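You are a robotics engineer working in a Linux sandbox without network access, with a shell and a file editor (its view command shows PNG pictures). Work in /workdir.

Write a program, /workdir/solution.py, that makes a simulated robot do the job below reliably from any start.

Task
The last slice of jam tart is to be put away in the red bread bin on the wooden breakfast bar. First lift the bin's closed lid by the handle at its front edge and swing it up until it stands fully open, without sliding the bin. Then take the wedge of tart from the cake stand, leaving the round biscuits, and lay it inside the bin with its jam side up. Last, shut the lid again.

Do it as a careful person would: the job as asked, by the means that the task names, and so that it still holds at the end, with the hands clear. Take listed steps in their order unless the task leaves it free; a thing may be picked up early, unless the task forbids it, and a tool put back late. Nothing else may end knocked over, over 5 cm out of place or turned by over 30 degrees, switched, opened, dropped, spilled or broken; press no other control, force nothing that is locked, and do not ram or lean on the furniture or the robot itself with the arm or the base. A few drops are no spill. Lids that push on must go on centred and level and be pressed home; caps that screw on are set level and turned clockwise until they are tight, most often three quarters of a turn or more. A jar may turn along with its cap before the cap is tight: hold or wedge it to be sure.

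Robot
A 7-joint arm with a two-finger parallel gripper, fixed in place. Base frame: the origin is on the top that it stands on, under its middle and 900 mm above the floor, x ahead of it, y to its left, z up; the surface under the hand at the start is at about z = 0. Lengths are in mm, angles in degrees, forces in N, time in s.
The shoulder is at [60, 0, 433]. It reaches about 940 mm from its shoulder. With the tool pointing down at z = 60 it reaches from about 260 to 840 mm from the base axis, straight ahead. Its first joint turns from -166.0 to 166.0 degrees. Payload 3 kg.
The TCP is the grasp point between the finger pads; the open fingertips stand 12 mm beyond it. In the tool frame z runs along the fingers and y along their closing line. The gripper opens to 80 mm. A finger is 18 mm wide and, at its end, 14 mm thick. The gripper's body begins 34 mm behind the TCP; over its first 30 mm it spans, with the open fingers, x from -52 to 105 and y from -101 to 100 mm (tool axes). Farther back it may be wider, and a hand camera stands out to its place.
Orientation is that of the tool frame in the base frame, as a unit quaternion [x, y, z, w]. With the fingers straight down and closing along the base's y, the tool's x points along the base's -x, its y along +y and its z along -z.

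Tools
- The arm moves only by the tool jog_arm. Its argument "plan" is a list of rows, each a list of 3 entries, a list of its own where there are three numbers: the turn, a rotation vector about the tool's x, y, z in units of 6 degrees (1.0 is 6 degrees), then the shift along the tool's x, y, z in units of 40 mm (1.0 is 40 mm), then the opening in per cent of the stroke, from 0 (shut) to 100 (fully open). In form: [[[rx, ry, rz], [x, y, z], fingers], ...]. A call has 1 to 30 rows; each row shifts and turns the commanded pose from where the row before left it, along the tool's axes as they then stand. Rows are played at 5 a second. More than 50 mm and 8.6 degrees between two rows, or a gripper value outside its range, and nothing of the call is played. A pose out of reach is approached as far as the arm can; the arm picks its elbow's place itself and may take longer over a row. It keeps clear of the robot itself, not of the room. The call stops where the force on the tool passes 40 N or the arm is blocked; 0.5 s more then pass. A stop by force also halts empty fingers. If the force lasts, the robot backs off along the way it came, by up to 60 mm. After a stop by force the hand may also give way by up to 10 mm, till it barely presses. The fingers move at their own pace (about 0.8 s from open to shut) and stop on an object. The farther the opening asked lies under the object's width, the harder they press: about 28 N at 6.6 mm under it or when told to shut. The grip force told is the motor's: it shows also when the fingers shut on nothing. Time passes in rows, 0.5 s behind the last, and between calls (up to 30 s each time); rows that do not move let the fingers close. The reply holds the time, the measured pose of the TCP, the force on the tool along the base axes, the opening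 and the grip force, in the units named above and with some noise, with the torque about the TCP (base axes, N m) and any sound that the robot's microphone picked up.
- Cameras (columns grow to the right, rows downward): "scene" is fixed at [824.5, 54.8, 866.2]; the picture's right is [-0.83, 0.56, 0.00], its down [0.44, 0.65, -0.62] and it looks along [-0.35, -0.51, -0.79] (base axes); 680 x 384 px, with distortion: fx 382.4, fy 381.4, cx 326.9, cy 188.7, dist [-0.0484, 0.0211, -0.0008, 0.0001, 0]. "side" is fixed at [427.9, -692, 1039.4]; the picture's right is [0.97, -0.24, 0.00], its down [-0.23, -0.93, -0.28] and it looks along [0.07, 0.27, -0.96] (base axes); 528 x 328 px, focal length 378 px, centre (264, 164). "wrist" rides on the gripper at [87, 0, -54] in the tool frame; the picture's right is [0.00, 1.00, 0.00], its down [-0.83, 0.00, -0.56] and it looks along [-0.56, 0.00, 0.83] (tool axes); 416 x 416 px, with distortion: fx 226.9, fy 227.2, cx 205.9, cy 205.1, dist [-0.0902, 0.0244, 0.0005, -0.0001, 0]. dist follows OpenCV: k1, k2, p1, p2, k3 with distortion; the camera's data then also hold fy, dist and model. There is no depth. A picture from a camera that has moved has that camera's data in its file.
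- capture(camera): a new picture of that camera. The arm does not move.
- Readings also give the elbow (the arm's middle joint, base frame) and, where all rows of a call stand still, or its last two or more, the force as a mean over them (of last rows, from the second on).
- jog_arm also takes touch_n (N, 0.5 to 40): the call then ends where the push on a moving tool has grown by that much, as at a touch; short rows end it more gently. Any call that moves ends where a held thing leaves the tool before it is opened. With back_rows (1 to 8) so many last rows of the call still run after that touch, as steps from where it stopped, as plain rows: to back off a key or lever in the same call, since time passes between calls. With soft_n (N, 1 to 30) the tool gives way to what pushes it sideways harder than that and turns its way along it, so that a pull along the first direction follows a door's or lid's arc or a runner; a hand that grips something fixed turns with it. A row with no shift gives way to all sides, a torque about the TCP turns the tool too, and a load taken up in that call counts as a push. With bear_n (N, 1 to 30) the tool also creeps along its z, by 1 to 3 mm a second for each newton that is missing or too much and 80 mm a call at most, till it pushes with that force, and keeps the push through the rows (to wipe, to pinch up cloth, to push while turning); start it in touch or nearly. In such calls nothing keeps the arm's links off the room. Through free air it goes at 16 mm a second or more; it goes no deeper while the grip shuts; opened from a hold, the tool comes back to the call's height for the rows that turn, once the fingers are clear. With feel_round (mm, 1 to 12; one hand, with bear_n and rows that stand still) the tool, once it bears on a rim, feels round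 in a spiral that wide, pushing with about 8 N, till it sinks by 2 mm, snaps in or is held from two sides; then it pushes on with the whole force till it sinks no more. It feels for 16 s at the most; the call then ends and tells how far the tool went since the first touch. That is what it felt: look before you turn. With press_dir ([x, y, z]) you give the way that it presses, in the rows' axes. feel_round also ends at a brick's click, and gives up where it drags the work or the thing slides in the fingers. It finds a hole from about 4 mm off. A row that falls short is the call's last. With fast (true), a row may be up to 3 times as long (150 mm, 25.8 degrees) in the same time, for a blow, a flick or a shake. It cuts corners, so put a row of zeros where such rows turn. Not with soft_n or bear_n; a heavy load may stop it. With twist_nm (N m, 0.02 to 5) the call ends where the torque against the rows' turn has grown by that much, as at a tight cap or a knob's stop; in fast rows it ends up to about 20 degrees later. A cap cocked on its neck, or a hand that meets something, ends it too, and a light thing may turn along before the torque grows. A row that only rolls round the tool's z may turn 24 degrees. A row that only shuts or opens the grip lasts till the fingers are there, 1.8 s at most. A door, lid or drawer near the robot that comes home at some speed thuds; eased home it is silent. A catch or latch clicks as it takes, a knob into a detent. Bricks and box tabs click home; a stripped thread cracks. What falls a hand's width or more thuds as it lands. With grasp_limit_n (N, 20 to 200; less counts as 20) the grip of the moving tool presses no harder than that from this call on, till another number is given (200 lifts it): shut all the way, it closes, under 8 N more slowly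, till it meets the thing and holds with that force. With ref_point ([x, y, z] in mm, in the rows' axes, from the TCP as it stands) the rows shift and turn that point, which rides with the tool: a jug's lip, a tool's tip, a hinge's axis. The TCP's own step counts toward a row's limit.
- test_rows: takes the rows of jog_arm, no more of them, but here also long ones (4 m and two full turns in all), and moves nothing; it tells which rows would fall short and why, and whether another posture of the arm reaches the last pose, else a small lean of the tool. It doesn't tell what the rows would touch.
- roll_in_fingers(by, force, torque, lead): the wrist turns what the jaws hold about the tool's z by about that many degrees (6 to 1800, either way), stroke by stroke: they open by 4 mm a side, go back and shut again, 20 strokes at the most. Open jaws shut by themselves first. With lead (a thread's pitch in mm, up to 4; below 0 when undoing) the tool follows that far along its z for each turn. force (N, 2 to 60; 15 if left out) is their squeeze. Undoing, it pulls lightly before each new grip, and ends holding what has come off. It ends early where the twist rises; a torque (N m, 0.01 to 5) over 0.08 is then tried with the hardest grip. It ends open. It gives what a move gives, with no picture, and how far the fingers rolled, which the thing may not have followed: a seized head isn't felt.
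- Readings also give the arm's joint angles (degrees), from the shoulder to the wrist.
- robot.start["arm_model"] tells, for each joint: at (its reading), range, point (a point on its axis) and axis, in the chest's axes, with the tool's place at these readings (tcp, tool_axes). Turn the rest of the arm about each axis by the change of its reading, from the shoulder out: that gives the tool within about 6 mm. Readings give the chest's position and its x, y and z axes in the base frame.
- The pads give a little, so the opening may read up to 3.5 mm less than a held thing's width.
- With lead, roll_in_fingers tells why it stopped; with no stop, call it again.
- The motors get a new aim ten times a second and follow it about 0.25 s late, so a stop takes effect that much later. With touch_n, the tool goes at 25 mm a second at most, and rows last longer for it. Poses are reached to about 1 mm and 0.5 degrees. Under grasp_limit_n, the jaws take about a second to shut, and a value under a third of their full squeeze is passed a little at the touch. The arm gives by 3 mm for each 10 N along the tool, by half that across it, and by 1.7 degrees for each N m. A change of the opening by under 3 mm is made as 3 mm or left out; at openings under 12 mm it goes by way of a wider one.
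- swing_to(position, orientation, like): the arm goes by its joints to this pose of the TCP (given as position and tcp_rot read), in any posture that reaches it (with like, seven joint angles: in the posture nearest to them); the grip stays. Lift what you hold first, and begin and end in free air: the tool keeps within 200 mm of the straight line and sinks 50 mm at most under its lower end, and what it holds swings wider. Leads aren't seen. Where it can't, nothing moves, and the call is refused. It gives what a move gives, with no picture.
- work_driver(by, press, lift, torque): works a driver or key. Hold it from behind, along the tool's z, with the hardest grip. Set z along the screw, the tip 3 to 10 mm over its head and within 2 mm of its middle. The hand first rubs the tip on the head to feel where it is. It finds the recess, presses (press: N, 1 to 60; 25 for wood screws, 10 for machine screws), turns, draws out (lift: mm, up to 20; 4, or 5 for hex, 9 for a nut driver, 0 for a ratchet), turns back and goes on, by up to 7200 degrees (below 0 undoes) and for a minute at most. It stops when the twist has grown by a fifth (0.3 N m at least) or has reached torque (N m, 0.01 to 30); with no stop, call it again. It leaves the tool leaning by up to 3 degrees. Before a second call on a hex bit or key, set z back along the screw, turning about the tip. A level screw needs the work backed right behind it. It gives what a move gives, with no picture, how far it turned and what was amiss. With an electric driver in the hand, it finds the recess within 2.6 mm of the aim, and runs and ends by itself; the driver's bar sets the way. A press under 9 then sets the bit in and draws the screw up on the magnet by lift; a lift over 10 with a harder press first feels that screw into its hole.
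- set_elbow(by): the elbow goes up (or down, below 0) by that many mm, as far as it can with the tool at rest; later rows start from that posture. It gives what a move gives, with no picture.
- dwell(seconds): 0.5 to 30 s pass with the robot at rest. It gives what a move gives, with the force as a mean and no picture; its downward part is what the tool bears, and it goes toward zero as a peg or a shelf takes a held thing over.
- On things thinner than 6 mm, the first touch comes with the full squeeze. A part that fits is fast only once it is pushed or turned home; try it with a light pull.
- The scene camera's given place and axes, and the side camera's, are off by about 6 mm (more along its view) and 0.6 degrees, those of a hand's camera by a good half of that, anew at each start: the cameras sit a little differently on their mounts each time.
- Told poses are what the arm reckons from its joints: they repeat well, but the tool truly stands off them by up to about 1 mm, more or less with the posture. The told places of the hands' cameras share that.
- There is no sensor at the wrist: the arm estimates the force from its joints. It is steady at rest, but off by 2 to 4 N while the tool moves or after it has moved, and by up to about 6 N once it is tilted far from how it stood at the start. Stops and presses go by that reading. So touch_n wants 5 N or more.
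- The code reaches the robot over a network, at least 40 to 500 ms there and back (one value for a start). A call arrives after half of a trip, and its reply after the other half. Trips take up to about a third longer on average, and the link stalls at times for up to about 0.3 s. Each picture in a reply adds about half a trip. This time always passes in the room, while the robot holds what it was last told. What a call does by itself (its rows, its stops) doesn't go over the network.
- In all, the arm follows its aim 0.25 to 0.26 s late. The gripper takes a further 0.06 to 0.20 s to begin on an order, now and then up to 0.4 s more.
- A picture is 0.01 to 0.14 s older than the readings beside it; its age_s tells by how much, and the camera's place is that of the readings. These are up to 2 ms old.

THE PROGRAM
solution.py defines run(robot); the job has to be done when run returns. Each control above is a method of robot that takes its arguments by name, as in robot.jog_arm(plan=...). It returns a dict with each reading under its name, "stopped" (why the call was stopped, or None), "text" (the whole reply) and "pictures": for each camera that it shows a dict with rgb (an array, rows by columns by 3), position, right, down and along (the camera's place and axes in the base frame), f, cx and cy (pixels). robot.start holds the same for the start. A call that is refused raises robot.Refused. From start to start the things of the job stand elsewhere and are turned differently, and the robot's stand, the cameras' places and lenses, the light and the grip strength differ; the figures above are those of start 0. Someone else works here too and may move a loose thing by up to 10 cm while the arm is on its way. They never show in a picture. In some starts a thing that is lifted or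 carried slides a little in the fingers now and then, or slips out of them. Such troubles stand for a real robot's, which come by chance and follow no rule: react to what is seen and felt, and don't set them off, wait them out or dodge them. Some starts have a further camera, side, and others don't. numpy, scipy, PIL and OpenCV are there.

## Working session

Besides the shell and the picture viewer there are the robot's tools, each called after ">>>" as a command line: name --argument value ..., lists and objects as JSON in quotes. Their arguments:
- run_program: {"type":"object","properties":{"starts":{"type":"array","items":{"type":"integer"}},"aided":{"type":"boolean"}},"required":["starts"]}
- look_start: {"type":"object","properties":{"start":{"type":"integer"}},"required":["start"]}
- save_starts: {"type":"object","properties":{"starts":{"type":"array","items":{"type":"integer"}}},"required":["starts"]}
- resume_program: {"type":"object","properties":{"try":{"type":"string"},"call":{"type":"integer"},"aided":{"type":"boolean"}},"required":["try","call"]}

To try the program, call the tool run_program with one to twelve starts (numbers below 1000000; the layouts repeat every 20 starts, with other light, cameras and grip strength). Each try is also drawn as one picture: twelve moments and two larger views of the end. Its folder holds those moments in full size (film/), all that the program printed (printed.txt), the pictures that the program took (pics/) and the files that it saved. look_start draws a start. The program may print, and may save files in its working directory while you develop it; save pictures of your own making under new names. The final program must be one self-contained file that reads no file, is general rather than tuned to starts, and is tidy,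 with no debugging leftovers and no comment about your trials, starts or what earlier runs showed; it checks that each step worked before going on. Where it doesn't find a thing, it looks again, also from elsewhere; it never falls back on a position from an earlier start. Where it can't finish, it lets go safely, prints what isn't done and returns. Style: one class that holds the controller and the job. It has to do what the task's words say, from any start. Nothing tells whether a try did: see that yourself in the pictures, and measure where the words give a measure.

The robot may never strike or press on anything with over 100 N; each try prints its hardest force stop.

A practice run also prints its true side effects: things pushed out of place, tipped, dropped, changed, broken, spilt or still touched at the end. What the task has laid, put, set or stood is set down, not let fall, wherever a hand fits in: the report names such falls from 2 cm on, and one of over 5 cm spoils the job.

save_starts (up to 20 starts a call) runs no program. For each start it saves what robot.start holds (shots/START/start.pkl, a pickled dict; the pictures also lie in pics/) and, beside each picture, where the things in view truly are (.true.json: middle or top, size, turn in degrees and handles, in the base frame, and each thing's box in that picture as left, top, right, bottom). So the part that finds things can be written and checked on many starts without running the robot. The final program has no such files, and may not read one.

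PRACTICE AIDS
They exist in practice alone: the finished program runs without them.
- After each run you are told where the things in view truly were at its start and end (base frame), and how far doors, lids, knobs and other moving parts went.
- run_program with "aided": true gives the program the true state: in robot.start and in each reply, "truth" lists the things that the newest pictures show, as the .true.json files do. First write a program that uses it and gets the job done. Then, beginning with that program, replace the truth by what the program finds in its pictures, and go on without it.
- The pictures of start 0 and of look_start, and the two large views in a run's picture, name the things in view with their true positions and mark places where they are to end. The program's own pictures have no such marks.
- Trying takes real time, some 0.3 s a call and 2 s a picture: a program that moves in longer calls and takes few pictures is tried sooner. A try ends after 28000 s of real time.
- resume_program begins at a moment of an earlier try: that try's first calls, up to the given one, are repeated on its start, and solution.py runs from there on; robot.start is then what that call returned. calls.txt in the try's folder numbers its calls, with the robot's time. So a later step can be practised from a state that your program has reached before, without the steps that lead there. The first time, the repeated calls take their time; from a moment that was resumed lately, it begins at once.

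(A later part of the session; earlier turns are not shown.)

```bash
cd /workdir && cat src/c_plan.py src/d_look.py; cat dev/v.py dev/summ.py
```

```text
    # ------------------------------------------------------------ planning

    def room(self, points, hollow):
        """Distance from each point to the nearest thing. Unknown things are under CLUTTER_Z or over LAMP_Z."""
        rooms = [robot_distance(points, self.chain), LAMP_Z - points[..., 2]]
        if self.bin is None:
            rooms.append(points[..., 2] - CLUTTER_Z)
        else:
            at_bin = local(self.bin, points)
            out, _, ground = (0, 0, BAR_Z) if self.tart is None else local(self.bin, self.tart[:3, 3])
            clear, ground = max(CLEAR_X, out + 125), min(ground, BAR_Z)
            rooms += [bin_distance(at_bin, hollow),
                      points[..., 2] - np.interp(at_bin[..., 0], (clear, max(clear + 60, 560)), (ground, CLUTTER_Z))]
            if self.stand is not None:
                beyond = np.abs(at_bin[..., 1]) - abs(local(self.bin, self.stand)[1]) - STAND_RADIUS
                beyond = np.minimum(beyond, CLEAR_X - at_bin[..., 0])
                rooms.append(points[..., 2] - np.interp(beyond, (0, 80), (ground, BAR_CLUTTER_Z)))
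        if self.stand is not None:
            rooms.append(stand_distance(points, self.stand, STAND_Z + 22))
        return np.min(rooms, axis=0)

    def hand_room(self, tools, hollow):
        return (self.room(carried(tools, HAND_BALLS[:, :3]), hollow) - HAND_BALLS[:, 3]).min(-1)

    def arm_room(self, q, hollow):
        """For each posture, how far the arm stays from things, and the hand from the upper arm."""
        tool, points, _, links = forward(self.chain, q)
        centres, radii = arm_balls(self.chain, links)
        to_upper_arm = rod_distance(carried(tool, HAND_BALLS[:, :3]), points[:, :1], points[:, 2:3]).min(-1) - 80
        return np.minimum((self.room(centres, hollow) - radii).min(-1), to_upper_arm)

    def posture_cost(self, q, hollow):
        """Cost of each posture for the arm's nearness to things, to itself and to its joints' stops."""
        low, high = self.chain["limits"]
        play = np.degrees(np.minimum(q - low, high - q).min(-1))
        return shortfall(self.arm_room(q, hollow), 35.0) + shortfall(play, 20.0)

    def seeds(self, goals):
        """Postures to start the search for each goal from: the present one and five swings of the elbow."""
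        wrist = goals[:, :3, 3] - 207 * goals[:, :3, 2] - self.chain["points"][0]
        bearing = np.arctan2(wrist[:, 1], wrist[:, 0])
        seeds = [np.tile(self.q, (len(goals), 1))]
        for swing in (0, -35, 35, -75, 75):
            q = np.tile(np.radians([swing, 20, -swing, 110, 0, 50, 0]), (len(goals), 1))
            q[:, 0] += bearing
            roll = forward(self.chain, q)[0][:, :3, :3].transpose(0, 2, 1) @ goals[:, :3, :3]
            roll = np.arctan2(roll[:, 1, 0] - roll[:, 0, 1], roll[:, 0, 0] + roll[:, 1, 1])
            middle = self.chain["limits"][:, 6].mean()
            q[:, 6] = middle + np.radians(wrap(np.degrees(roll - middle)))
            seeds.append(np.clip(q, *self.chain["limits"]))
        return np.stack(seeds, 1)

    def rank(self, options, hollow=False, from_here=False):
        """Sorts options, each (choice, cost, tool path), by how well the arm can follow their paths.
        Returns the feasible ones as (choice, postures along the path), best first."""
        if not options:
            return []
        paths = np.array([option[2] for option in options])
        cost = np.array([option[1] for option in options]) + shortfall(self.hand_room(paths, hollow).min(-1), 14.0)
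        which = np.argsort(cost)[:400]
        seeds = self.seeds(paths[which, 0])[:, :1 if from_here else None]
        which = np.repeat(which, seeds.shape[1])
        q, miss = inverse(self.chain, seeds.reshape(-1, 7), paths[which, 0], 20)
        cost = cost[which] + 0.25 * np.abs(q - self.q).sum(-1) + 1000 * (miss > 1)
        postures, worst = q[:, None], self.posture_cost(q, hollow)
        for step in range(1, paths.shape[1]):
            alive = cost + worst < 1000
            which, cost, worst, postures = which[alive], cost[alive], worst[alive], postures[alive]
            if not len(which):
                return []
            q, miss = inverse(self.chain, postures[:, -1], paths[which, step], 4)
            leap = np.clip(np.abs(q - postures[:, -1]).max(-1) - 0.45, 0, None)
            worst = np.maximum(worst, self.posture_cost(q, hollow) + 20 * leap + 1000 * (miss > 1.5))
            postures = np.concatenate([postures, q[:, None]], axis=1)
        cost += worst
        return [(options[which[i]][0], postures[i]) for i in np.argsort(cost) if cost[i] < 1000]

    def lid_options(self, start, end):
        """Ways to hold the handle while the lid goes from one angle to another."""
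        options = []
        for hold in itertools.product((1, -1), (44, 49, 54), (48, 56, 68, 82), (0, -12, 12, -24, 24, -36, 36),
                                      (0, -25, 25)):
            _, slope_shut, slope_open, slant, along = hold
            arc = [self.bin @ handle_grip(hold, lid) for lid in np.linspace(start, end, 7)]
            path = [backed(arc[0], 130), backed(arc[0], 60)] + arc + [backed(arc[-1], 45), backed(arc[-1], 90)]
            cost = (slant / 20) ** 2 + abs(along) / 50 + abs(slope_open - slope_shut) / 60
            options.append((hold, cost, path))
        return options

    def carry_path(self, tart, grip, route):
        """The tool's way with the tart from where it lies to the bin's floor. A route is: how far the
        tart is turned, how deep in the bin it is laid, and how it passes the bin's side wall."""
        spin, depth, out, height, early = route
        x, y, z = local(self.bin, tart[:3, 3])
        if abs(y) > BIN_INNER_HALF:
            side = np.clip(y, -BIN_HALF - 25, BIN_HALF + 25)
            corners = [(out, side, height, early), (0.75 * out + 30, side / 4, max(1.35 * height - 95, CARRY_Z), 1)]
        else:
            out = max(x, min(80 + 2 * abs(spin), 190))
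            corners = [(out, 0.7 * y, CARRY_Z, 0), (out, 0, CARRY_Z, 1)]
        marks = [(x, y, max(z + 20, HINGE_Z + 16), 0), *corners, (min(out, depth + 50), 0, CARRY_Z, 1),
                 (depth, 0, HINGE_Z + 14, 1), (depth, 0, HINGE_Z, 1)]
        return [tart @ grip] + [flat_pose(*apply(self.bin, mark[:3]), yaw_of(tart) + spin * mark[3]) @ grip
                                for mark in through(marks, (5, 4, 3, 2, 1))]

    def over(self, tool, height):
        """A pose on the way down to a grip on the tart. In the bin, that way comes in under the roof."""
        inside = self.support(tool[:3, 3]) == HINGE_Z
        return shifted(tool, height * UP + inside * max(height - 23, 0) * self.bin[:3, 0])

    def carry_options(self, tart, places):
        """Ways to take the tart and to lay it in the bin at one of the places."""
        grips = [(cost, tart_grip(flip, lean, self.balance)) for cost, flip, lean in TART_GRIPS]
        options = []
        for (cost, heading, depth), (toll, *passing) in itertools.product(places, PASSES):
            route = (wrap(yaw_of(self.bin) + heading - yaw_of(tart)), depth, *passing)
            way = np.array(self.carry_path(tart, np.eye(4), route))
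            body = carried(way[2:], TART_OUTLINE)
            at_bin = local(self.bin, body)
            room = min(bin_distance(at_bin, True).min(), stand_distance(body, self.stand, STAND_Z + 8).min())
            cost += toll + shortfall(room, 12.0) + abs(route[0]) / 150 + depth / 25
            for grip_cost, grip in grips if cost < 1000 else ():
                path = list(way @ grip)
                path = [self.over(path[0], 85)] + path + self.way_out(path)
                options.append(((grip, route), cost + grip_cost, path))
        return options

    def turn_options(self, tart):
        """Ways to turn over a tart that lies at this pose in the bin."""
        tip = local(self.bin, apply(tart, TART_OUTLINE[0]))
        away, options = (TURN_X - tip[0]) * self.bin[:3, 0] @ tart[:3, :3], []
        for (cost, lean), way in itertools.product(TURN_GRIPS, (1, -1)):
            grip = tart_grip(1, lean, 0)
            grip[0, 3] += TURN_PINCH - apply(grip, PAD_CORNER)[0]
            path = list(tart @ turn_path(grip, way, away))
            options.append(((grip, way, away), cost, [self.over(path[0], 85), *path, backed(path[-1], 70)]))
        return options

    def turning_places(self):
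        """Places at which the arm can turn the tart over and, as a last resort, one to take a new grip at."""
        options = [((heading, depth), cost, path) for heading, depth in TURN_PLACES
                   for _, cost, path in self.turn_options(self.bin @ flat_pose(depth, 0, HINGE_Z, heading))]
        places = dict.fromkeys(place for place, _ in self.rank(options, hollow=True))
        return [(3 * order, *place) for order, place in enumerate(places)] + [(40, 180, 115)]

    def rake_options(self, tart, liked):
        """Ways to slide the tart into the open with the shut fingers, best in the bin's direction `liked`."""
        middle = apply(tart, (BALANCE, 0, 0))
        rim = apply(tart, through([*TART_OUTLINE, TART_OUTLINE[0]], (12, 3, 3, 12)))
        hands = [flat_pose(0, 0, 2, yaw) @ tart_grip(1, lean, 0) for yaw in range(0, 360, 30) for lean in RAKE_LEANS]
        options = []
        for bearing, length in itertools.product(range(-75, 76, 15), (40, 75, 110)):
            start = flat_pose(*middle, yaw_of(self.bin) + bearing)
            way, (ahead, aside, _) = start[:3, 0], local(start, rim).T
            end = (middle + length * way) * (1, 1, 0)
            openness = self.room(end + np.outer((115, 190), UP), True).min()
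            scraping = bin_distance(local(self.bin, rim + np.linspace(15, length, 6)[:, None, None] * way), True).min()
            cost = abs(bearing - liked) / 15 + length / 30 - openness / 5 + shortfall(scraping, 10.0)
            for hand in hands if cost < 900 else ():
                tips = apply(hand, SHUT_FINGERS)
                back = ahead[np.abs(aside) < 24].min() - tips[tips[:, 2] < TART_THICK + 3, 0].max() - 6
                behind = start @ shifted(hand, (back, -hand[1, 3], 0))
                last = shifted(behind, (length + 6) * way)
                path = np.array([backed(shifted(behind, 25 * UP), 70), shifted(behind, 25 * UP), behind, last,
                                 shifted(last, 25 * UP - 10 * way)])
                walls = bin_distance(local(self.bin, path[:, :3, 3]), True).min() - 20
                options.append((list(path), cost + 5 * (1 + hand[2, 2]) + shortfall(walls, 10.0), path))
        return options

    @staticmethod
    def way_out(path):
        """The open hand's way back from the end of a carry, over the tart."""
        return [shifted(path[-1], 20 * UP), shifted(path[-4], 10 * UP), shifted(path[-7], 15 * UP)]

    def view_options(self, target, distance, facing=None):
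        """Poses from which the hand's camera sees the target above the fingers, best along `facing`."""
        options = []
        for yaw, tilt, reach in itertools.product(range(0, 360, 30), (-20, 0, 15, 30), (1.0, 0.85, 1.2)):
            axes = turn(UP, yaw) @ turn((0, -1, 0), tilt) @ np.diag([-1.0, 1, -1])
            sight = axes @ (-0.34, 0, 0.94)
            tool = pose(target - reach * distance * sight - axes @ self.camera[:3, 3], axes)
            cost = 5 * abs(reach - 1) + 4 * np.linalg.norm(sight - (-UP if facing is None else facing))
            options.append((tool, cost + shortfall(self.hand_room(tool, False), 80.0), [tool]))
        return options

    def transit(self, goal, hollow):
        """Postures that lead to the goal posture, clear of everything, or None."""
        ends = np.array([self.q, goal])
        vias, easy = [ends], dict(self.chain, limits=self.chain["limits"] + np.radians([[6], [-6]]))
        for rise in (70, 150, 260):
            tools = forward(self.chain, vias[-1])[0]
            spoke = (tools[:, :3, 3] - self.chain["points"][0]) * (1, 1, 0)
            tools[:, :3, 3] += 0.25 * spoke * (480 / np.linalg.norm(spoke, axis=1, keepdims=True) - 1) * (rise > 70)
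            tools[:, 2, 3] = forward(self.chain, ends)[0][:, 2, 3] + rise
            vias.append(inverse(easy, vias[-1], tools, 12)[0])
        best, best_cost = None, 1000.0
        for up, down in itertools.product(range(4), repeat=2):
            marks = [via[0] for via in vias[:up + 1]] + [via[1] for via in vias[down::-1]]
            q = np.vstack([np.linspace(a, b, 3 + int(np.abs(b - a).max() / 0.06)) for a, b in zip(marks, marks[1:])])
            tools = forward(self.chain, q)[0]
            tips = self.room(carried(tools, np.array([[0, -47.0, 3], [0, 47, 3]])), hollow).min(-1) - 12
            off_ends = np.linalg.norm(tools[:, None, :3, 3] - tools[[0, -1], :3, 3], axis=-1).min(-1)
            under_way, cost = np.abs(q - ends[:, None]).max(-1).min(0) > 0.05, 0.6 * (up + down)
            for room, plenty in ((np.minimum(self.hand_room(tools, hollow), tips), 60), (self.arm_room(q, hollow), 35)):
                wanted = np.minimum(max(min(room[0], room[-1]), 1.0) + 0.3 * off_ends, plenty)
                cost += shortfall(room, wanted)[under_way].max(initial=0)
            if cost < best_cost:
                best, best_cost = marks, cost
        return best

    # ------------------------------------------------------------ looking

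    def look(self, camera="wrist"):
        """A new view. One from the hand is corrected for the camera's seat and has the fingers masked."""
        view = view_of(self.robot.capture(camera=camera)["pictures"][camera])
        if camera == "wrist":
            if len(self.pad_views) < 9 and self.squeeze < 0.5:
                self.calibrate(dict(lens=view["lens"], light=view["light"], gap=self.gap))
            view["hand"] = view["eye"] @ np.linalg.inv(self.camera)
            view["eye"] = view["eye"] @ self.mount
            mask_hand(view, np.linalg.inv(self.camera @ self.mount), self.gap)
        return view

    def calibrate(self, view):
        """Works out how the hand's camera sits on its mount from where the finger pads show."""
        seen, (points, directions) = np.linalg.inv(self.camera), pad_edges(view["gap"])
        normals = across(view, seen, points, directions)[1]
        spots = pixels(view, apply(seen, points) - MOUNT_SHIFTS[:, None])
        soft = cv2.GaussianBlur(view["light"], (0, 0), 1.5)
        self.pad_scores += (sample(soft, spots + 3 * normals) - sample(soft, spots - 3 * normals)).mean(axis=1)
        self.pad_views.append(view)
        rough = pose(MOUNT_SHIFTS[self.pad_scores.argmax()])
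        values, share = fit_edges(self.pad_views, "light", lambda view, _: pad_edges(view["gap"]),
                                  lambda values, _: np.linalg.inv(self.camera @ rough @ nudge(values)),
                                  np.array([6, 6, 6, 0.4, 0.4, 0.4]), (4, 2, 2))
        if share > 0.5:
            self.mount = rough @ nudge(values)

    def look_from_above(self, target, distance, facing=None):
        """Takes the open hand to where its camera sees the target. False if it can't get there."""
        if self.opening < 80:
            self.fingers(80)
        return self.take_up(self.view_options(target, distance, facing), hollow=self.lid_is(LID_OPEN, 5)) is not None

    def survey(self, with_stand):
        """Finds the bin roughly, and the stand if asked: with all cameras, from here and then from elsewhere."""
        bin_found, stand_found = False, not with_stand
        for bearing in (None, 0, 50, -50, 100, -100):
            if bearing is not None and not self.look_from_above(turn(UP, bearing) @ (600, 0, STAND_Z), 520):
                continue
            views = [self.look(camera) for camera in self.cameras]
            if not bin_found:
                share, frame = max((spot_bin(view, self.lid) for view in views), key=lambda find: find[0])
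                if share > 0.6:
                    self.bin, self.bin_views, bin_found = frame, [], True
            if not stand_found:
                share, middle = max((spot_stand(view, (150, 0), 950) for view in views), key=lambda find: find[0])
                if share > 0.25:
                    self.stand, stand_found = middle, True
            if bin_found and stand_found:
                return
        raise RuntimeError("the cake stand was not found" if bin_found else "the bread bin was not found")

    def see_bin(self, view):
        """Refines the bin's pose and the lid's angle by a view from the hand. False if it isn't as expected."""
        def fit(views, guess):
            return fit_model(views, "red", [view["model"] for view in views], 8, guess,
                             (15, 15, 0.3, 0.03, 0.03, 4), (16, 8, 4, 2))

        view["model"] = bin_model(self.lid)
        frame, share = fit([view], self.bin)
        lid = lid_angle(view, frame, self.lid)
        if lid is None:
            return False
        if self.lid_is(lid, 3):
            lid = self.lid
        else:
            view["model"] = bin_model(lid)
            frame, share = fit([view], self.bin)
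        if share < 0.5:
            return False
        unmoved = apart(frame, self.bin)[0] < 8
        self.bin_views = self.bin_views[-3:] * bool(unmoved) + [view]
        self.bin, self.lid = upright(fit(self.bin_views, frame)[0], 0), lid
        return True

    def study_bin(self):
        """Measures the bin and its lid from above, searching anew if need be. Returns the view."""
        for distance in (420, 500, 360):
            self.look_from_above(apply(self.bin, (70, 0, 130)), distance, -self.bin[:3, :3] @ (0.55, 0, 0.83))
            view = self.look()
            if self.see_bin(view):
                return view
            self.survey(with_stand=False)
        raise RuntimeError("the bread bin could not be measured")

    def lid_is(self, angle, within):
        return abs(self.lid - angle) <= within

    def support(self, place):
        """The height of what lies under a place: the stand's plate, the bin's floor or the bar."""
        x, y, _ = local(self.bin, place)
        if np.linalg.norm(place[:2] - self.stand[:2]) < STAND_RADIUS - 10 and place[2] > STAND_Z - 30:
            return STAND_Z
        return HINGE_Z if BIN_BACK < x < LID_RADIUS and abs(y) < BIN_INNER_HALF else BAR_Z

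    def see_tart(self, view):
        """Finds the tart and which side is up, where it was or anywhere in the view. False if it doesn't show."""
        def fit(jam_up, guess):
            frame, share = fit_tart([view], jam_up, guess, LYING_FLAT)
            sure = share > 0.6 and has_tart_colours(view, jam_up, frame)
            return share * sure, jam_up, guess @ upright(np.linalg.inv(guess) @ frame, 0)

        finds = [(0.0, True, None) if self.tart is None else fit(self.jam_up, self.tart)]
        if finds[0][0] < 0.7:
            for jam_up, guess in tart_guesses(view, STAND_Z) + tart_guesses(view, BAR_Z):
                spot = pixels(view, local(view["eye"], apply(guess, TART_TOP * UP)))
                floor = max(self.support(on_level(view, spot, z + TART_TOP)) for z in (STAND_Z, HINGE_Z))
                for z in (floor, floor / 2, 0.0) if floor == BAR_Z else (floor,):
                    finds.append(fit(jam_up, flat_pose(*on_level(view, spot, z + TART_TOP)[:2], z, yaw_of(guess))))
        share, jam_up, frame = max(finds, key=lambda find: find[0])
        if share:
            self.tart, self.jam_up = frame, jam_up
        return share > 0

    def lies_on(self, floor):
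        return all(self.support(corner) == floor for corner in apply(self.tart, TART_OUTLINE))

    def measure_tart(self, view):
        """Looks at a tart that may lie aslant, or at any height, from two more sides. False if they disagree."""
        views = [view]
        for side in (0.45, -0.45):
            if self.look_from_above(self.tart[:3, 3], 220, -self.bin[:3, :3] @ (0.35, side, 0.82)):
                views.append(self.look())
        sight = self.tart[:3, 3] - view["eye"][:3, 3]
        frame, share = max((fit_tart(views, self.jam_up, shifted(self.tart, sight * rise / sight[2]), LYING_ANYHOW)
                            for rise in (0, -12, 12)), key=lambda find: find[1])
        for z in (0.0, self.support(apply(frame, (BALANCE, 0, 0)) + 5 * self.bin[:3, 0])):
            if np.all(np.less(apart(frame, upright(frame, z)), (10, 12) if z == HINGE_Z else (5, 4))):
                frame = upright(fit_tart(views, self.jam_up, upright(frame, z), LYING_FLAT)[0], z)
        if share > 0.45:
            self.tart = frame
        return share > 0.45

    def find_tart(self):
        """Looks for the tart where it was last seen, then on the stand, in the bin and around them."""
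        into_bin = -self.bin[:3, :3] @ (0.6, 0, 0.8)
        side = np.sign(local(self.bin, self.stand)[1])
        places = [(self.stand, None)] + [(apply(self.bin, place), into_bin) for place in (
            (90, 0, HINGE_Z), (230, side * 200, BAR_Z), (240, side * 420, BAR_Z), (200, -side * 150, BAR_Z))]
        if self.tart is not None:
            places.insert(0, (self.tart[:3, 3], None if self.lies_on(STAND_Z) else into_bin))
        for distance in (320, 230):
            for place, facing in places:
                if self.look_from_above(place, distance, facing):
                    view = self.look()
                    share, middle = spot_stand(view, self.stand, 120)
                    if share > 0.4:
                        self.stand = middle
                    if self.see_tart(view) and (self.lies_on(STAND_Z) or self.lies_on(HINGE_Z)
                                                or self.measure_tart(view)):
                        return
        raise RuntimeError("the tart is nowhere to be seen")

    def see_held(self, taken, pinch=BALANCE):
        """How the tart, once at `taken` in the tool frame, sits between the fingers now: by how many degrees
        its crust has tipped down, how far its lowest point has sunk, and how well that matches the view."""
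        view = self.look()
        level, tips = view["hand"] @ taken, np.arange(-48, 33, 4)
        frames = [level @ turned_about((pinch, 0, TART_THICK / 2), (0, 1, 0), tip) for tip in tips]
        matches = tart_matches(view, self.jam_up, frames)
        best = np.argmax(matches - 0.001 * np.abs(tips))
        lowest = carried(np.array([level, frames[best]]), TART_OUTLINE)[..., 2].min(axis=1)
        return tips[best], max(lowest[0] - lowest[1], 0.0), matches[best]

    def tart_is_inside(self):
        """Whether the tart lies jam up on the bin's floor, clear of the lid's way."""
        front = local(self.bin, apply(self.tart, TART_OUTLINE))[:, 0].max()
        return self.jam_up and self.lies_on(HINGE_Z) and front < LID_RADIUS - 7
import sys
sys.path.insert(0,'/workdir/dev')
from lib import *
run=sys.argv[1]; idx=[int(a) for a in sys.argv[2].split(',')]; k=float(sys.argv[3]) if len(sys.argv)>3 else 1
S=pickle.load(open(f'/workdir/runs/{run}/shots.pkl','rb'))
ims=[]
for i in idx:
    im=bgr(S[i]['pic']); im=cv2.resize(im,None,fx=k,fy=k,interpolation=cv2.INTER_CUBIC)
    cv2.putText(im,f'#{i}',(4,16),0,0.6,(0,255,255),2); ims.append(im)
    t=S[i]['truth'].get('jam tart slice'); print(i,S[i]['by'],S[i]['clock'],t and {k:v for k,v in t.items() if k in('centre','size','yaw','foot_top_z','tilt')})
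n=int(sys.argv[4]) if len(sys.argv)>4 else 3
while len(ims)%n: ims.append(ims[0]*0)
cv2.imwrite('/tmp/v.png',np.vstack([np.hstack(ims[i:i+n]) for i in range(0,len(ims),n)]))
import sys,glob,re
import numpy as np
for d in sorted(glob.glob(f'/workdir/runs/{sys.argv[1]}_*'),key=lambda d:int(d.split('start')[1])):
    L=open(d+'/log.txt').read().splitlines(); P=open(d+'/printed.txt').read()
    F=[np.linalg.norm([float(x) for x in re.search(r'F \[(.*?)\]',l).group(1).split()]) for l in L if '  lid ' in l]
    print('==',d.split('/')[-1],P.strip()[:140] if 'Done:' not in P else '','maxF',round(max(F or [0]),1),'holds',sum(' hold ' in l for l in L),*[l.split(' ',1)[1] for l in L if ' grip ' in l])
    last=None
    for l in L:
        t=l.split(' ',1)[1]; show=any(k in t for k in ('NO OPT','swing','not in','bin False','LOST','text:','measured','reach False','rake'))
        if t.startswith('pinch'):
            f=[float(x) for x in re.findall(r'/(-?[\d.]+)',t)]; t=f"{t.split(' W ')[0]} n{t.count('] ')-1} max {max(f)} end {np.mean(f[-5:]):.2f}"; show=True
        if 'stop:' in t and 'changed' not in t and 'row 1: the held' not in t: show=True
        if 'tart False' in t and l is not L[-2]: show=True
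        if 'tart True' in t:
            m=re.search(r' d \[(.*?)\]',t); sh=float(t.split('sh ')[1].split()[0])
            if sh<0.62 or (m and max(abs(float(x)) for x in m.group(1).split())>4.5): show=True
        if ' held ' in t and t[0]=='#':
            w=t.split(); v=[float(x) for a in re.findall(r'\[(.*?)\]',t) for x in a.split()]+[float(w[2])/2,float(w[3])]
            if max(map(abs,v))>4 or float(w[5])<0.5: show=True
        if t.startswith('swing True') or t.startswith('swing False') or 'heard' in t: show=False
        if t.startswith('   text'): t='heard'
        if show and t!=last: print('  ',l.split(' ')[0],t[:150]); last=t
```

```bash
cd /workdir/dev && sed -n 18,50p ../runs/041_start135/log.txt | cut -c1-170; python3 v.py 041_start135 13,14,15,16,17,18 1 3; ls ../runs/041_start135 ../runs/041_start135/film
```

```text
56 #10 tart True sh 0.86 up d [-0.5  0.3  0.  -0.2] err [-1.  -0.1 -0.5 -0.2]
60 #11 held 0 0.0 m 0.8 49.6/0.0 tilt 0 slid [-1.  -0.1 -0.5 -0.2]
60 reach True
68 pinch True W 40.3 asked 39.7 hand [ 4.2  0.6 15.2] [40.3] 40.3/1.9 40.0/0.9 40.0/0.9 40.0/1.1 40.0/0.9 40.0/1.2
69 #12 held 0 0.0 m 0.83 40.0/1.3 tilt 0 slid [-0.9  0.7  0.3 -0.2]
80 LOST at [408.  339.5 135.5]
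85 LOST at [408.  339.5 135.5]
91 #13 tart False
97 #14 tart False
105 #15 tart False
109 #16 tart False
114 swing True [-9.2 -0.2  8.7  0.1 -3.1 -0.   2.4] None
114 #17 tart False
120 #18 tart False
125 #19 tart False
130 #20 tart False
136 #21 tart False
140 #22 tart False
144 #23 tart False
151 #24 tart False
151 mount [ 4.5  0.8 -1.1] [-0.1  0.1 -0. ]
13 find_tart 90.9 {'centre': [423.0, 228.0, 51.0], 'size': [108.0, 57.0, 17.0], 'yaw': -83.0, 'tilt': 90, 'foot_top_z': [-9.0, 111.0]}
14 find_tart 96.9 {'centre': [423.0, 228.0, 51.0], 'size': [108.0, 57.0, 17.0], 'yaw': -83.0, 'tilt': 90, 'foot_top_z': [-9.0, 111.0]}
15 find_tart 104.9 {'centre': [423.0, 228.0, 51.0], 'size': [108.0, 57.0, 17.0], 'yaw': -83.0, 'tilt': 90, 'foot_top_z': [-9.0, 111.0]}
16 find_tart 108.9 {'centre': [423.0, 228.0, 51.0], 'size': [108.0, 57.0, 17.0], 'yaw': -83.0, 'tilt': 90, 'foot_top_z': [-9.0, 111.0]}
17 find_tart 114.1 {'centre': [423.0, 228.0, 51.0], 'size': [108.0, 57.0, 17.0], 'yaw': -83.0, 'tilt': 90, 'foot_top_z': [-9.0, 111.0]}
18 find_tart 120.1 {'centre': [423.0, 228.0, 51.0], 'size': [108.0, 57.0, 17.0], 'yaw': -83.0, 'tilt': 90, 'foot_top_z': [-9.0, 111.0]}
../runs/041_start135:
calls.txt
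film
film.png
log.txt
pics
printed.txt
shots.pkl
solution.py

../runs/041_start135/film:
00_0s.png
01_5s.png
02_18s.png
03_33s.png
04_45s.png
05_60s.png
06_76s.png
07_88s.png
08_101s.png
09_118s.png
10_134s.png
11_152s.png
```

View /tmp/v.png

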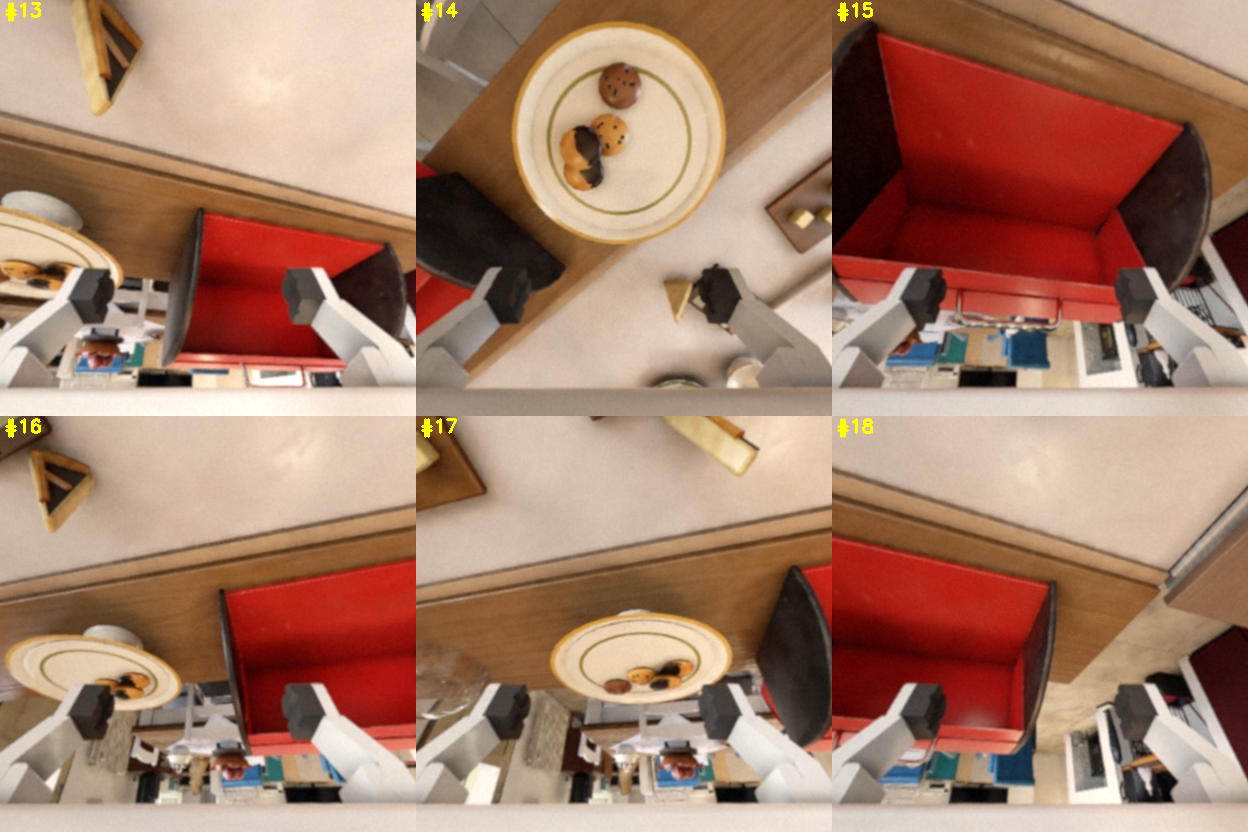

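```bash
cd /workdir && grep -h " pinch " runs/04[01]_*/log.txt runs/039_*/log.txt | sed -e 's/hand \[[^]]*\]//' | cut -c1-230; cat src/x6.py src/x_base.py; cat dev/ev17.py
```

```text
101 pinch True W 40.5 asked 37.8  [40.5] 41.7/0.6 40.8/0.7 40.8/0.3 40.8/0.1 40.8/0.8 40.8/0.4 [44.5] 44.9/0.0 [39.5] 33.0/12.1 39.3/1.0 39.3/0.7 39.3/0.3 39.3/0.7 39.3/0.8 [43.0] 43.4/0.1 [38.8] 38.1/2.1 38.1/1.2 38.1/1.6 38.1/1.
172 pinch True W 40.6 asked 39.1  [40.6] 38.8/1.4 41.7/0.0 33.8/10.5 40.3/0.4 40.1/0.6 40.1/0.2 40.1/0.7 40.1/0.9 [43.8] 44.2/0.1 [39.7] 39.8/1.6 39.4/1.4 39.4/0.4 39.4/1.1 39.4/1.0 39.4/0.7
74 pinch True W 40.4 asked 39.5  [40.4] 40.4/2.1 39.8/0.4 39.8/1.2 39.8/1.2 39.8/1.3 39.8/1.4
132 pinch True W 40.6 asked 40.5  [40.6] 41.0/0.0 39.6/1.2 40.8/0.8 40.8/1.2 40.8/1.1 40.8/0.3
81 pinch True W 40.7 asked 39.6  [40.7] 41.1/1.5 40.8/0.8 40.8/0.6 40.8/0.6 40.8/0.6 40.8/0.3 [44.5] 44.7/0.1 [39.8] 40.2/1.2 39.9/1.2 39.9/1.2 39.9/1.2 39.9/1.6 39.9/1.2
151 pinch True W 40.4 asked 38.7  [40.4] 40.2/0.7 40.2/0.6 40.2/0.6 40.2/0.8 40.2/0.8 40.2/1.1 [43.9] 44.1/0.0 [39.8] 37.5/3.3 40.8/1.5 39.6/0.2 39.6/0.1 39.6/0.5 39.6/0.6 [43.3] 43.5/0.0 [39.0] 39.0/0.8 39.0/1.0 39.0/0.8 39.0/0.5
261 pinch True W 48.2 asked 47.1  [48.2] 48.0/0.9 48.0/0.7 48.0/1.2 48.0/1.2 48.0/0.9 48.0/0.6 [51.7] 52.2/0.1 [47.5] 47.4/1.5 47.4/1.0 47.4/1.3 47.4/1.4 47.4/1.5 47.4/1.2
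339 pinch True W 40.4 asked 38.4  [40.4] 40.2/0.9 40.2/1.4 40.2/0.3 40.2/0.7 40.2/0.6 40.2/0.9 [43.9] 44.1/0.1 [39.8] 39.0/1.9 38.7/1.7 38.7/1.6 38.7/1.5 38.7/1.6 38.7/0.9
64 pinch True W 40.1 asked 39.0  [40.1] 39.3/1.6 39.3/1.2 39.3/1.3 39.3/1.6 39.3/1.1 39.3/1.6
115 pinch True W 40.7 asked 39.5  [40.7] 39.8/1.3 39.8/1.5 39.8/1.7 39.8/1.2 39.8/0.9 39.8/1.4
84 pinch True W 40.7 asked 39.7  [40.7] 40.9/1.2 40.9/0.8 40.9/0.3 40.9/0.0 40.9/1.4 40.9/0.8 [44.6] 44.9/0.0 [39.9] 40.3/0.7 40.0/1.3 40.0/0.4 40.0/1.3 40.0/0.6 40.0/0.7
128 pinch True W 40.3 asked 40.0  [40.3] 40.3/1.7 40.3/1.7 40.3/1.3 40.3/2.5 40.3/1.6 40.3/1.8
71 pinch True W 40.8 asked 40.6  [40.8] 39.5/3.8 42.0/0.0 36.3/2.9 40.9/0.7 40.7/0.5 40.9/1.4
127 pinch True W 40.4 asked 39.8  [40.4] 40.1/1.4 40.1/1.3 40.1/1.0 40.1/1.1 40.1/1.7 40.1/1.6
170 pinch True W 38.8 asked 37.5  [38.8] 37.8/1.8 37.8/1.5 37.8/1.6 37.8/1.7 37.8/0.9 37.8/1.0
236 pinch True W 47.5 asked 46.5  [47.5] 46.6/1.3 46.8/1.6 46.8/1.4 46.8/1.7 46.8/1.7 46.8/1.5
347 pinch True W 38.7 asked 37.9  [38.7] 38.4/2.3 38.2/1.7 38.2/1.8 38.2/1.6 38.2/1.5 38.2/1.2
443 pinch True W 38.5 asked 38.1  [38.5] 39.1/0.0 37.0/2.9 38.4/0.0 38.4/0.6 38.4/0.2 38.4/0.4
62 pinch True W 40.8 asked 40.4  [40.8] 41.0/0.8 40.7/1.2 40.7/1.1 40.7/0.8 40.7/1.0 40.7/0.4
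112 pinch True W 40.3 asked 40.0  [40.3] 40.6/2.0 40.3/0.4 40.3/1.3 40.3/0.6 40.3/1.3 40.3/1.3
110 pinch True W 40.8 asked 38.5  [40.8] 37.8/2.9 40.9/0.5 40.9/0.4 40.9/0.3 40.9/0.9 40.9/0.3 [44.6] 45.1/0.0 [39.8] 34.3/1.9 39.5/0.8 39.5/0.3 39.5/0.7 39.5/0.8 39.5/0.8 [43.2] 43.8/0.1 [39.1] 39.2/1.4 38.8/1.2 38.8/1.3 38.8/1.1
188 pinch True W 40.1 asked 36.8  [40.1] 39.9/0.3 39.9/0.3 39.9/0.2 39.9/0.1 39.9/0.1 39.9/0.2 [43.6] 44.1/0.0 [38.8] 37.4/1.4 37.1/1.3 37.1/1.7 37.1/1.3 37.1/1.6 37.1/0.9
80 pinch True W 40.9 asked 39.0  [40.9] 41.1/0.3 41.1/0.1 41.1/0.1 41.1/1.0 41.1/0.0 41.1/0.2 [44.8] 45.0/0.0 [39.7] 39.5/0.3 39.8/0.6 39.8/0.8 39.8/0.9 39.8/0.3 39.8/0.8 [43.5] 43.7/0.2 [39.0] 39.5/1.8 39.3/1.7 39.3/0.8 39.3/1.1 
122 pinch True W 40.5 asked 40.0  [40.5] 40.8/1.6 40.3/0.8 40.3/0.9 40.3/0.7 40.3/1.2 40.3/1.0
64 pinch True W 40.9 asked 39.2  [40.9] 39.5/2.0 39.5/1.4 39.5/1.4 39.5/1.2 39.5/1.0 39.5/1.4
107 pinch True W 40.8 asked 39.8  [40.8] 40.1/2.0 40.1/0.9 40.1/1.5 40.1/1.8 40.1/1.9 40.1/1.5
149 pinch True W 40.5 asked 39.2  [40.5] 39.7/1.6 39.5/2.0 39.5/1.7 39.5/1.9 39.5/1.7 39.5/1.5
84 pinch True W 40.7 asked 39.0  [40.7] 38.0/16.8 40.9/0.5 40.9/0.6 40.9/0.6 40.9/0.7 40.9/1.1 [44.6] 44.9/0.1 [40.0] 39.3/1.4 39.3/1.1 39.3/1.4 39.3/1.5 39.3/1.4 39.3/1.1
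69 pinch True W 40.8 asked 40.7  [40.8] 41.0/0.7 41.0/1.1 41.0/1.4 41.0/1.1 41.0/0.9 41.0/0.9
79 pinch True W 40.7 asked 40.6  [40.7] 41.1/1.0 40.9/0.6 40.9/0.5 40.9/1.0 40.9/1.1 40.9/0.9
105 pinch True W 39.0 asked 38.8  [39.0] 39.3/1.3 39.1/1.2 39.1/1.0 39.1/0.7 39.1/1.0 39.1/0.6
68 pinch True W 40.3 asked 39.7  [40.3] 40.3/1.9 40.0/0.9 40.0/0.9 40.0/1.1 40.0/0.9 40.0/1.2
71 pinch True W 40.9 asked 40.3  [40.9] 35.8/8.9 41.1/0.7 41.1/1.2 41.1/0.7 41.1/0.7 41.1/0.2 [44.8] 45.1/0.0 [40.2] 41.0/1.1 40.6/1.1 40.6/1.2 40.6/1.2 40.6/1.0 40.6/1.4
67 pinch True W 40.6 asked 40.2  [40.6] 40.2/0.6 40.5/1.4 40.5/1.2 40.5/1.5 40.5/0.1 40.5/1.4
121 pinch True W 40.7 asked 39.0  [40.7] 39.3/1.7 39.3/1.7 39.3/1.8 39.3/1.6 39.3/1.8 39.3/2.2
172 pinch True W 39.9 asked 38.4  [39.9] 38.7/1.5 38.7/1.5 38.7/1.9 38.7/2.0 38.7/1.6 38.7/1.8
76 pinch True W 41.0 asked 39.8  [41.0] 41.2/0.2 40.9/0.7 40.9/0.8 40.9/0.4 40.9/0.7 40.9/0.1 [44.6] 44.9/0.1 [40.1] 40.3/0.9 40.1/0.7 40.1/0.4 40.1/1.4 40.1/1.4 40.1/1.3
71 pinch True W 40.7 asked 39.2  [40.7] 41.0/0.9 41.0/0.1 41.0/1.0 41.0/0.7 41.0/0.1 41.0/0.3 [44.7] 44.8/0.1 [39.7] 39.5/0.4 39.5/0.7 39.5/1.2 39.5/1.2 39.5/1.3 39.5/1.2
115 pinch True W 40.0 asked 38.8  [40.0] 39.9/1.3 39.9/1.2 39.9/0.6 39.9/0.1 39.9/0.4 39.9/1.0 [43.6] 43.7/0.1 [39.2] 39.5/1.8 39.1/1.1 39.1/0.8 39.1/1.5 39.1/1.1 39.1/1.1
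165 pinch True W 40.1 asked 39.2  [40.1] 40.3/2.0 40.3/0.6 39.9/0.5 39.9/0.7 39.9/0.3 39.9/0.6 [43.6] 44.1/0.1 [39.2] 39.5/1.4 39.5/1.2 39.5/1.4 39.5/1.2 39.5/1.4 39.5/1.1
93 pinch False W 40.6 asked 43.0  [40.6] 33.5/11.0 40.6/0.6 40.6/0.6 40.6/0.1 40.6/0.8 40.6/0.5 [44.3] 44.5/0.1 [39.7] 39.3/0.1 39.6/0.5 39.6/0.9 39.6/0.8 39.6/1.3 39.6/0.5 [43.3] 43.6/0.1 [39.1] 32.6/11.8 39.3/1.1 39.3/0.9 39.3/0
129 pinch True W 41.2 asked 37.9  [41.2] 41.0/0.3 41.0/0.0 41.0/0.4 41.0/0.2 41.0/0.4 41.0/0.2 [44.7] 45.0/0.0 [39.9] 38.2/1.6 38.2/1.3 38.2/1.7 38.2/1.9 38.2/1.0 38.2/0.8
87 pinch True W 40.4 asked 38.5  [40.4] 40.2/0.8 40.2/0.6 40.2/1.1 40.2/0.9 40.2/1.1 40.2/0.2 [43.9] 44.1/0.1 [39.8] 38.8/1.4 38.8/1.9 38.8/1.3 38.8/1.7 38.8/2.0 38.8/1.2
156 pinch True W 40.4 asked 39.2  [40.4] 37.8/3.7 40.9/0.1 40.9/1.2 40.9/0.7 40.9/0.6 40.9/0.9 [44.6] 44.8/0.1 [39.7] 37.1/3.2 39.5/1.0 39.5/1.2 39.5/1.7 39.5/0.5 39.5/1.3
67 pinch True W 40.4 asked 40.0  [40.4] 40.3/0.9 40.3/1.2 40.3/1.3 40.3/1.4 40.3/1.4 40.3/1.5
74 pinch True W 40.8 asked 40.7  [40.8] 40.0/9.9 40.8/7.6 41.0/0.9 41.0/1.4 41.0/1.4 41.0/0.7 41.0/1.0
66 pinch True W 40.8 asked 40.7  [40.8] 41.4/1.9 41.0/1.6 41.0/1.0 41.0/1.0 41.0/1.2 41.0/1.1
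87 pinch True W 40.6 asked 40.6  [40.6] 39.7/11.0 39.0/20.5 41.0/1.4 40.9/0.8 40.9/1.2 40.9/0.8 40.9/1.1
149 pinch True W 40.3 asked 40.3  [40.3] 36.8/15.9 40.6/1.2 40.6/1.1 40.6/1.1 40.6/0.9 40.6/0.9
98 pinch True W 40.3 asked 37.7  [40.3] 40.0/1.2 40.0/0.5 40.0/0.4 40.0/0.3 40.0/0.5 40.0/0.5 [43.7] 44.0/0.0 [39.3] 39.2/0.0 39.5/0.5 39.5/0.6 39.5/1.0 39.5/0.4 39.5/0.9 [43.2] 43.5/0.0 [38.6] 38.0/1.7 38.0/2.2 38.0/1.2 38.0/1.7 
72 pinch True W 40.9 asked 40.9  [40.9] 41.4/1.9 41.2/1.2 41.2/1.1 41.2/1.0 41.2/1.0 41.2/0.5
209 pinch True W 40.1 asked 39.8  [40.1] 40.1/1.4 40.1/1.1 40.1/1.4 40.1/1.4 40.1/0.8 40.1/1.2
80 pinch True W 40.4 asked 40.2  [40.4] 40.5/1.9 40.5/0.7 40.5/0.8 40.5/1.4 40.5/1.6 40.5/1.1
83 pinch True W 40.7 asked 40.8  [40.7] 41.1/2.4 41.1/1.3 41.1/0.9 41.1/0.9 41.1/1.3 41.1/0.9
72 pinch True W 40.5 asked 40.1  [40.5] 41.2/1.1 40.8/0.8 40.8/0.7 40.8/0.4 40.8/1.0 40.8/0.9 [44.5] 44.8/0.1 [39.9] 40.4/1.7 40.4/1.1 40.4/1.2 40.4/0.6 40.4/1.1 40.4/0.6
82 pinch True W 40.6 asked 38.8  [40.6] 39.5/2.2 39.1/0.9 39.1/1.3 39.1/1.1 39.1/1.5 39.1/1.5
71 pinch True W 40.4 asked 39.1  [40.4] 37.7/2.9 39.1/32.8 40.5/0.3 40.5/1.3 40.5/0.6 40.5/0.4 40.5/0.9 [44.2] 44.2/0.1 [39.7] 39.4/1.1 39.4/1.0 39.4/1.4 39.4/0.8 39.4/1.1 39.4/0.5
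103 pinch True W 40.7 asked 39.7  [40.7] 35.4/11.1 41.1/1.3 41.1/1.0 41.1/0.0 41.1/0.9 41.1/0.4 [44.8] 45.0/0.1 [40.0] 40.8/1.7 40.6/0.7 40.6/0.4 40.6/0.5 40.6/1.3 40.6/0.8 [44.3] 44.5/0.1 [39.4] 40.6/2.4 40.0/1.7 40.0/1.7 40.0/0.
162 pinch True W 40.4 asked 40.5  [40.4] 41.1/1.8 40.8/0.5 40.8/1.4 40.8/0.4 40.8/1.0 40.8/0.9
111 pinch True W 40.6 asked 40.0  [40.6] 40.9/0.0 41.0/1.0 41.0/0.6 41.0/0.5 41.0/0.9 41.0/0.7 [44.7] 45.0/0.2 [40.0] 39.0/1.7 40.3/1.5 40.3/0.6 40.3/1.0 40.3/1.4 40.3/0.6
85 pinch True W 41.1 asked 40.8  [41.1] 41.1/1.5 41.1/1.1 41.1/1.4 41.1/0.8 41.1/1.1 41.1/1.3
def run(robot):
    j = Ex(robot)
    def rows(*os, dz=0.2, **k):
        j.opening = os[-1]; t = j.clock
        j.note(robot.jog_arm(plan=[[[0,0,0],[0,0,-dz/40*(-1)**i],o/0.8] for i, o in enumerate(os)], **k)); return f'{j.f()}({j.clock-t:.1f}s)'
    j.fingers(80)
    j.survey(with_stand=True); j.study_bin(); j.find_tart(); j.refresh(); flip = 1
    g = tart_grip(1, 12, 13); T = j.tart_true()
    flip = j.take_up([(f, 0, [shifted(T @ tart_grip(f, 0, 13), h * UP) for h in (90, 0)]) for f in (1, -1)]); j.seat(0, 13, flip, heights=(50, 50, 25, 25, 25, 0))
    for k in range(18):
        s = (2.5, 3.5, 4.5)[k % 3]; d = 1.7; lean = (12, 0)[k // 3 % 2]
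        j.seat(lean * flip, 13, flip, heights=(2, 0.5)); a = round(j.W - s); out = [rows(a, a + d, a + d, a + d)]
        F = []
        for i in range(5):
            j.wait(0.5); F.append(j.squeeze)
        j.say(s, lean, f'{j.W-a:.1f}', a, *out, f'end {j.gap - a:+.1f} F {np.median(F):.1f} max {max(F)}')
        j.fingers(j.W + 6)
    j.glide([shifted(j.tool, 40 * UP)])


np.set_printoptions(precision=1, suppress=True, linewidth=200)
SK = flat_pose(0, 1.55, 0, -1.9)
class Ex(TartJob):
    truth = {}
    def note(self, reply):
        super().note(reply); self.clock = reply.get('clock', 0); self.reply = reply
        for t in reply.get('truth', []): self.truth[t['name']] = t
    def say(self, *a):
        with open('log.txt', 'a') as f: print(*a, file=f)
    def tart_true(self):
        t = self.truth['jam tart slice']; return flat_pose(*t['centre'][:2], t['foot_top_z'][0], t['yaw']) @ SK
    def refresh(self):
        for t in self.robot.capture(camera='wrist').get('truth', []): self.truth[t['name']] = t
    def arrive(self, lean=0, pinch=13, flip=1):
        self.survey(with_stand=True); self.find_tart(); self.refresh()
        g = tart_grip(flip, lean, pinch); T = self.tart_true()
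        self.take_up([(1, 0, [shifted(T @ g, 90 * UP), T @ g])])
        self.seat(lean, pinch, flip, (50, 25, 0))
    def seat(self, lean=0, pinch=13, flip=1, heights=(0,)):
        g = tart_grip(flip, lean, pinch); self.opening = tart_width(pinch) + 7
        for h in heights:
            self.refresh(); T = self.tart_true(); T[2, 3] = 100
            self.glide([shifted(T @ g, h * UP)], step=12)
        self.W = tart_width(pinch + local(T, self.tool[:3, 3])[0] - g[0, 3])
    def f(self): return f"{self.gap}/{self.squeeze}{'!' if self.stopped else ''}"
# width scale of the tart in stored close shots, before and after pinches
from lib import *
import os,re
def wscale(v,guess):
    f=lambda x,v: np.linalg.inv(v['eye'])@guess@nudge(np.r_[x[:3],0,0,x[3]])@np.diag([1,1+x[4],1,1])
    g=lambda v,seen: outline(TART_MODELS[True],2.5,v,np.linalg.inv(v['eye'])@guess)
    val,sh=fit_edges([v],'yellow',g,f,np.array([3,3,0.3,2,0.1]),(5,3,2,2)); return val[4]*42.5,sh
if __name__=='__main__':
  for d in sorted(glob.glob('/workdir/runs/0[2345]*')):
    run=d.split('/')[-1]
    if run[:3] not in sys.argv[1].split(',') or not os.path.exists(d+'/shots.pkl'): continue
    S=pickle.load(open(d+'/shots.pkl','rb')); out=[]
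    for i,s in enumerate(S):
        if s['by']=='see_held' and S[i-1]['by']=='reach_tart' and s['jam_up']:
            out.append(np.mean([wscale(wview(t,t['camera'],s['mount']),s['tart'])[0] for t in S[i-3:i]]))
    if len(out)>1: print(run,np.round(out,1),[len(re.findall(r'\[[\d.]+\]',l))//2+1 for l in open(d+'/log.txt') if ' pinch ' in l])
```

```bash
cd /workdir && ls -d runs/04[2-6]*; for d in runs/046_*; do echo $d; grep -h "^2.5" $d/log.txt | cut -c1-90; done; grep -h "^3.5" runs/046_*/log.txt | cut -c1-90
```

```text
runs/042_start136
runs/042_start140
runs/042_start26
runs/043_start140
runs/043_start26
runs/044_start140
runs/044_start26
runs/045_start142
runs/045_start145
runs/046_start129
runs/046_start140
runs/046_start154
runs/046_start129
2.5 12 2.6 40 40.6/1.6(1.9s) end +0.6 F 1.6 max 1.7
2.5 0 2.9 40 41.9/1.6(2.5s) end +1.6 F 1.0 max 1.4
2.5 12 2.3 40 40.3/0.3(2.0s) end +0.3 F 0.8 max 1.0
2.5 0 2.3 40 39.8/0.9(1.9s) end +2.9 F 0.0 max 0.2
2.5 12 2.5 40 42.1/0.9(2.4s) end +1.9 F 0.7 max 1.1
2.5 0 2.5 40 40.0/1.0(2.0s) end +0.3 F 1.3 max 1.5
runs/046_start140
2.5 12 2.8 40 42.8/4.8(2.6s) end +0.3 F 1.6 max 1.9
2.5 0 2.6 40 42.8/0.2(1.7s) end +2.8 F 0.1 max 0.1
2.5 12 2.7 40 42.9/0.0(2.2s) end +2.9 F 0.1 max 0.1
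2.5 0 2.6 40 42.8/0.0(1.8s) end +2.8 F 0.1 max 0.1
2.5 12 2.5 40 40.4/0.0(1.7s) end +0.4 F 0.1 max 0.2
2.5 0 2.3 40 40.2/0.1(1.8s) end +0.2 F 0.1 max 0.1
runs/046_start154
2.5 12 2.1 40 40.2/1.0(2.0s) end +0.2 F 0.7 max 1.0
2.5 0 2.4 40 39.9/0.1(1.9s) end -0.1 F 0.4 max 0.8
2.5 12 2.4 40 43.0/0.1(2.6s) end +3.0 F 0.1 max 0.1
2.5 0 2.5 40 40.2/0.2(2.1s) end +0.2 F 0.2 max 0.5
2.5 12 2.9 39 40.9/0.2(2.6s) end +1.9 F 0.1 max 0.1
2.5 0 2.8 40 40.2/1.0(6.5s) end +0.2 F 0.1 max 0.3
3.5 12 3.3 39 39.3/2.0(1.9s) end +0.3 F 1.7 max 1.8
3.5 0 3.4 39 40.8/0.0(1.9s) end +1.8 F 0.5 max 1.0
3.5 12 3.6 39 39.8/1.5(1.9s) end +0.8 F 1.2 max 1.5
3.5 0 3.7 39 39.3/0.7(1.9s) end +0.3 F 1.4 max 1.6
3.5 12 3.1 39 41.1/0.9(2.5s) end +2.1 F 1.0 max 1.1
3.5 0 3.0 39 39.5/0.3(2.0s) end +0.5 F 0.8 max 0.9
3.5 12 3.5 39 41.2/0.5(2.1s) end +2.2 F 0.6 max 1.3
3.5 0 3.2 39 41.0/0.1(1.7s) end +2.0 F 0.0 max 0.1
3.5 12 3.4 39 41.1/0.3(2.0s) end +2.1 F 0.4 max 1.0
3.5 0 3.4 39 39.0/1.1(1.8s) end +0.0 F 0.4 max 0.9
3.5 12 3.6 39 41.0/0.0(2.0s) end +2.0 F 0.1 max 0.1
3.5 0 3.6 39 39.4/0.7(1.5s) end +0.4 F 1.3 max 1.7
3.5 12 3.1 39 41.6/0.5(2.2s) end +1.6 F 0.8 max 1.0
3.5 0 3.3 39 39.2/0.9(2.1s) end +0.2 F 0.7 max 0.9
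3.5 12 3.2 39 38.8/0.2(2.0s) end -0.2 F 0.5 max 0.5
3.5 0 3.4 39 40.9/0.1(2.2s) end +1.9 F 0.1 max 0.2
3.5 12 3.2 39 39.2/0.9(2.0s) end +0.2 F 0.4 max 0.7
3.5 0 3.5 39 39.5/0.9(1.9s) end +0.5 F 0.7 max 1.2
```

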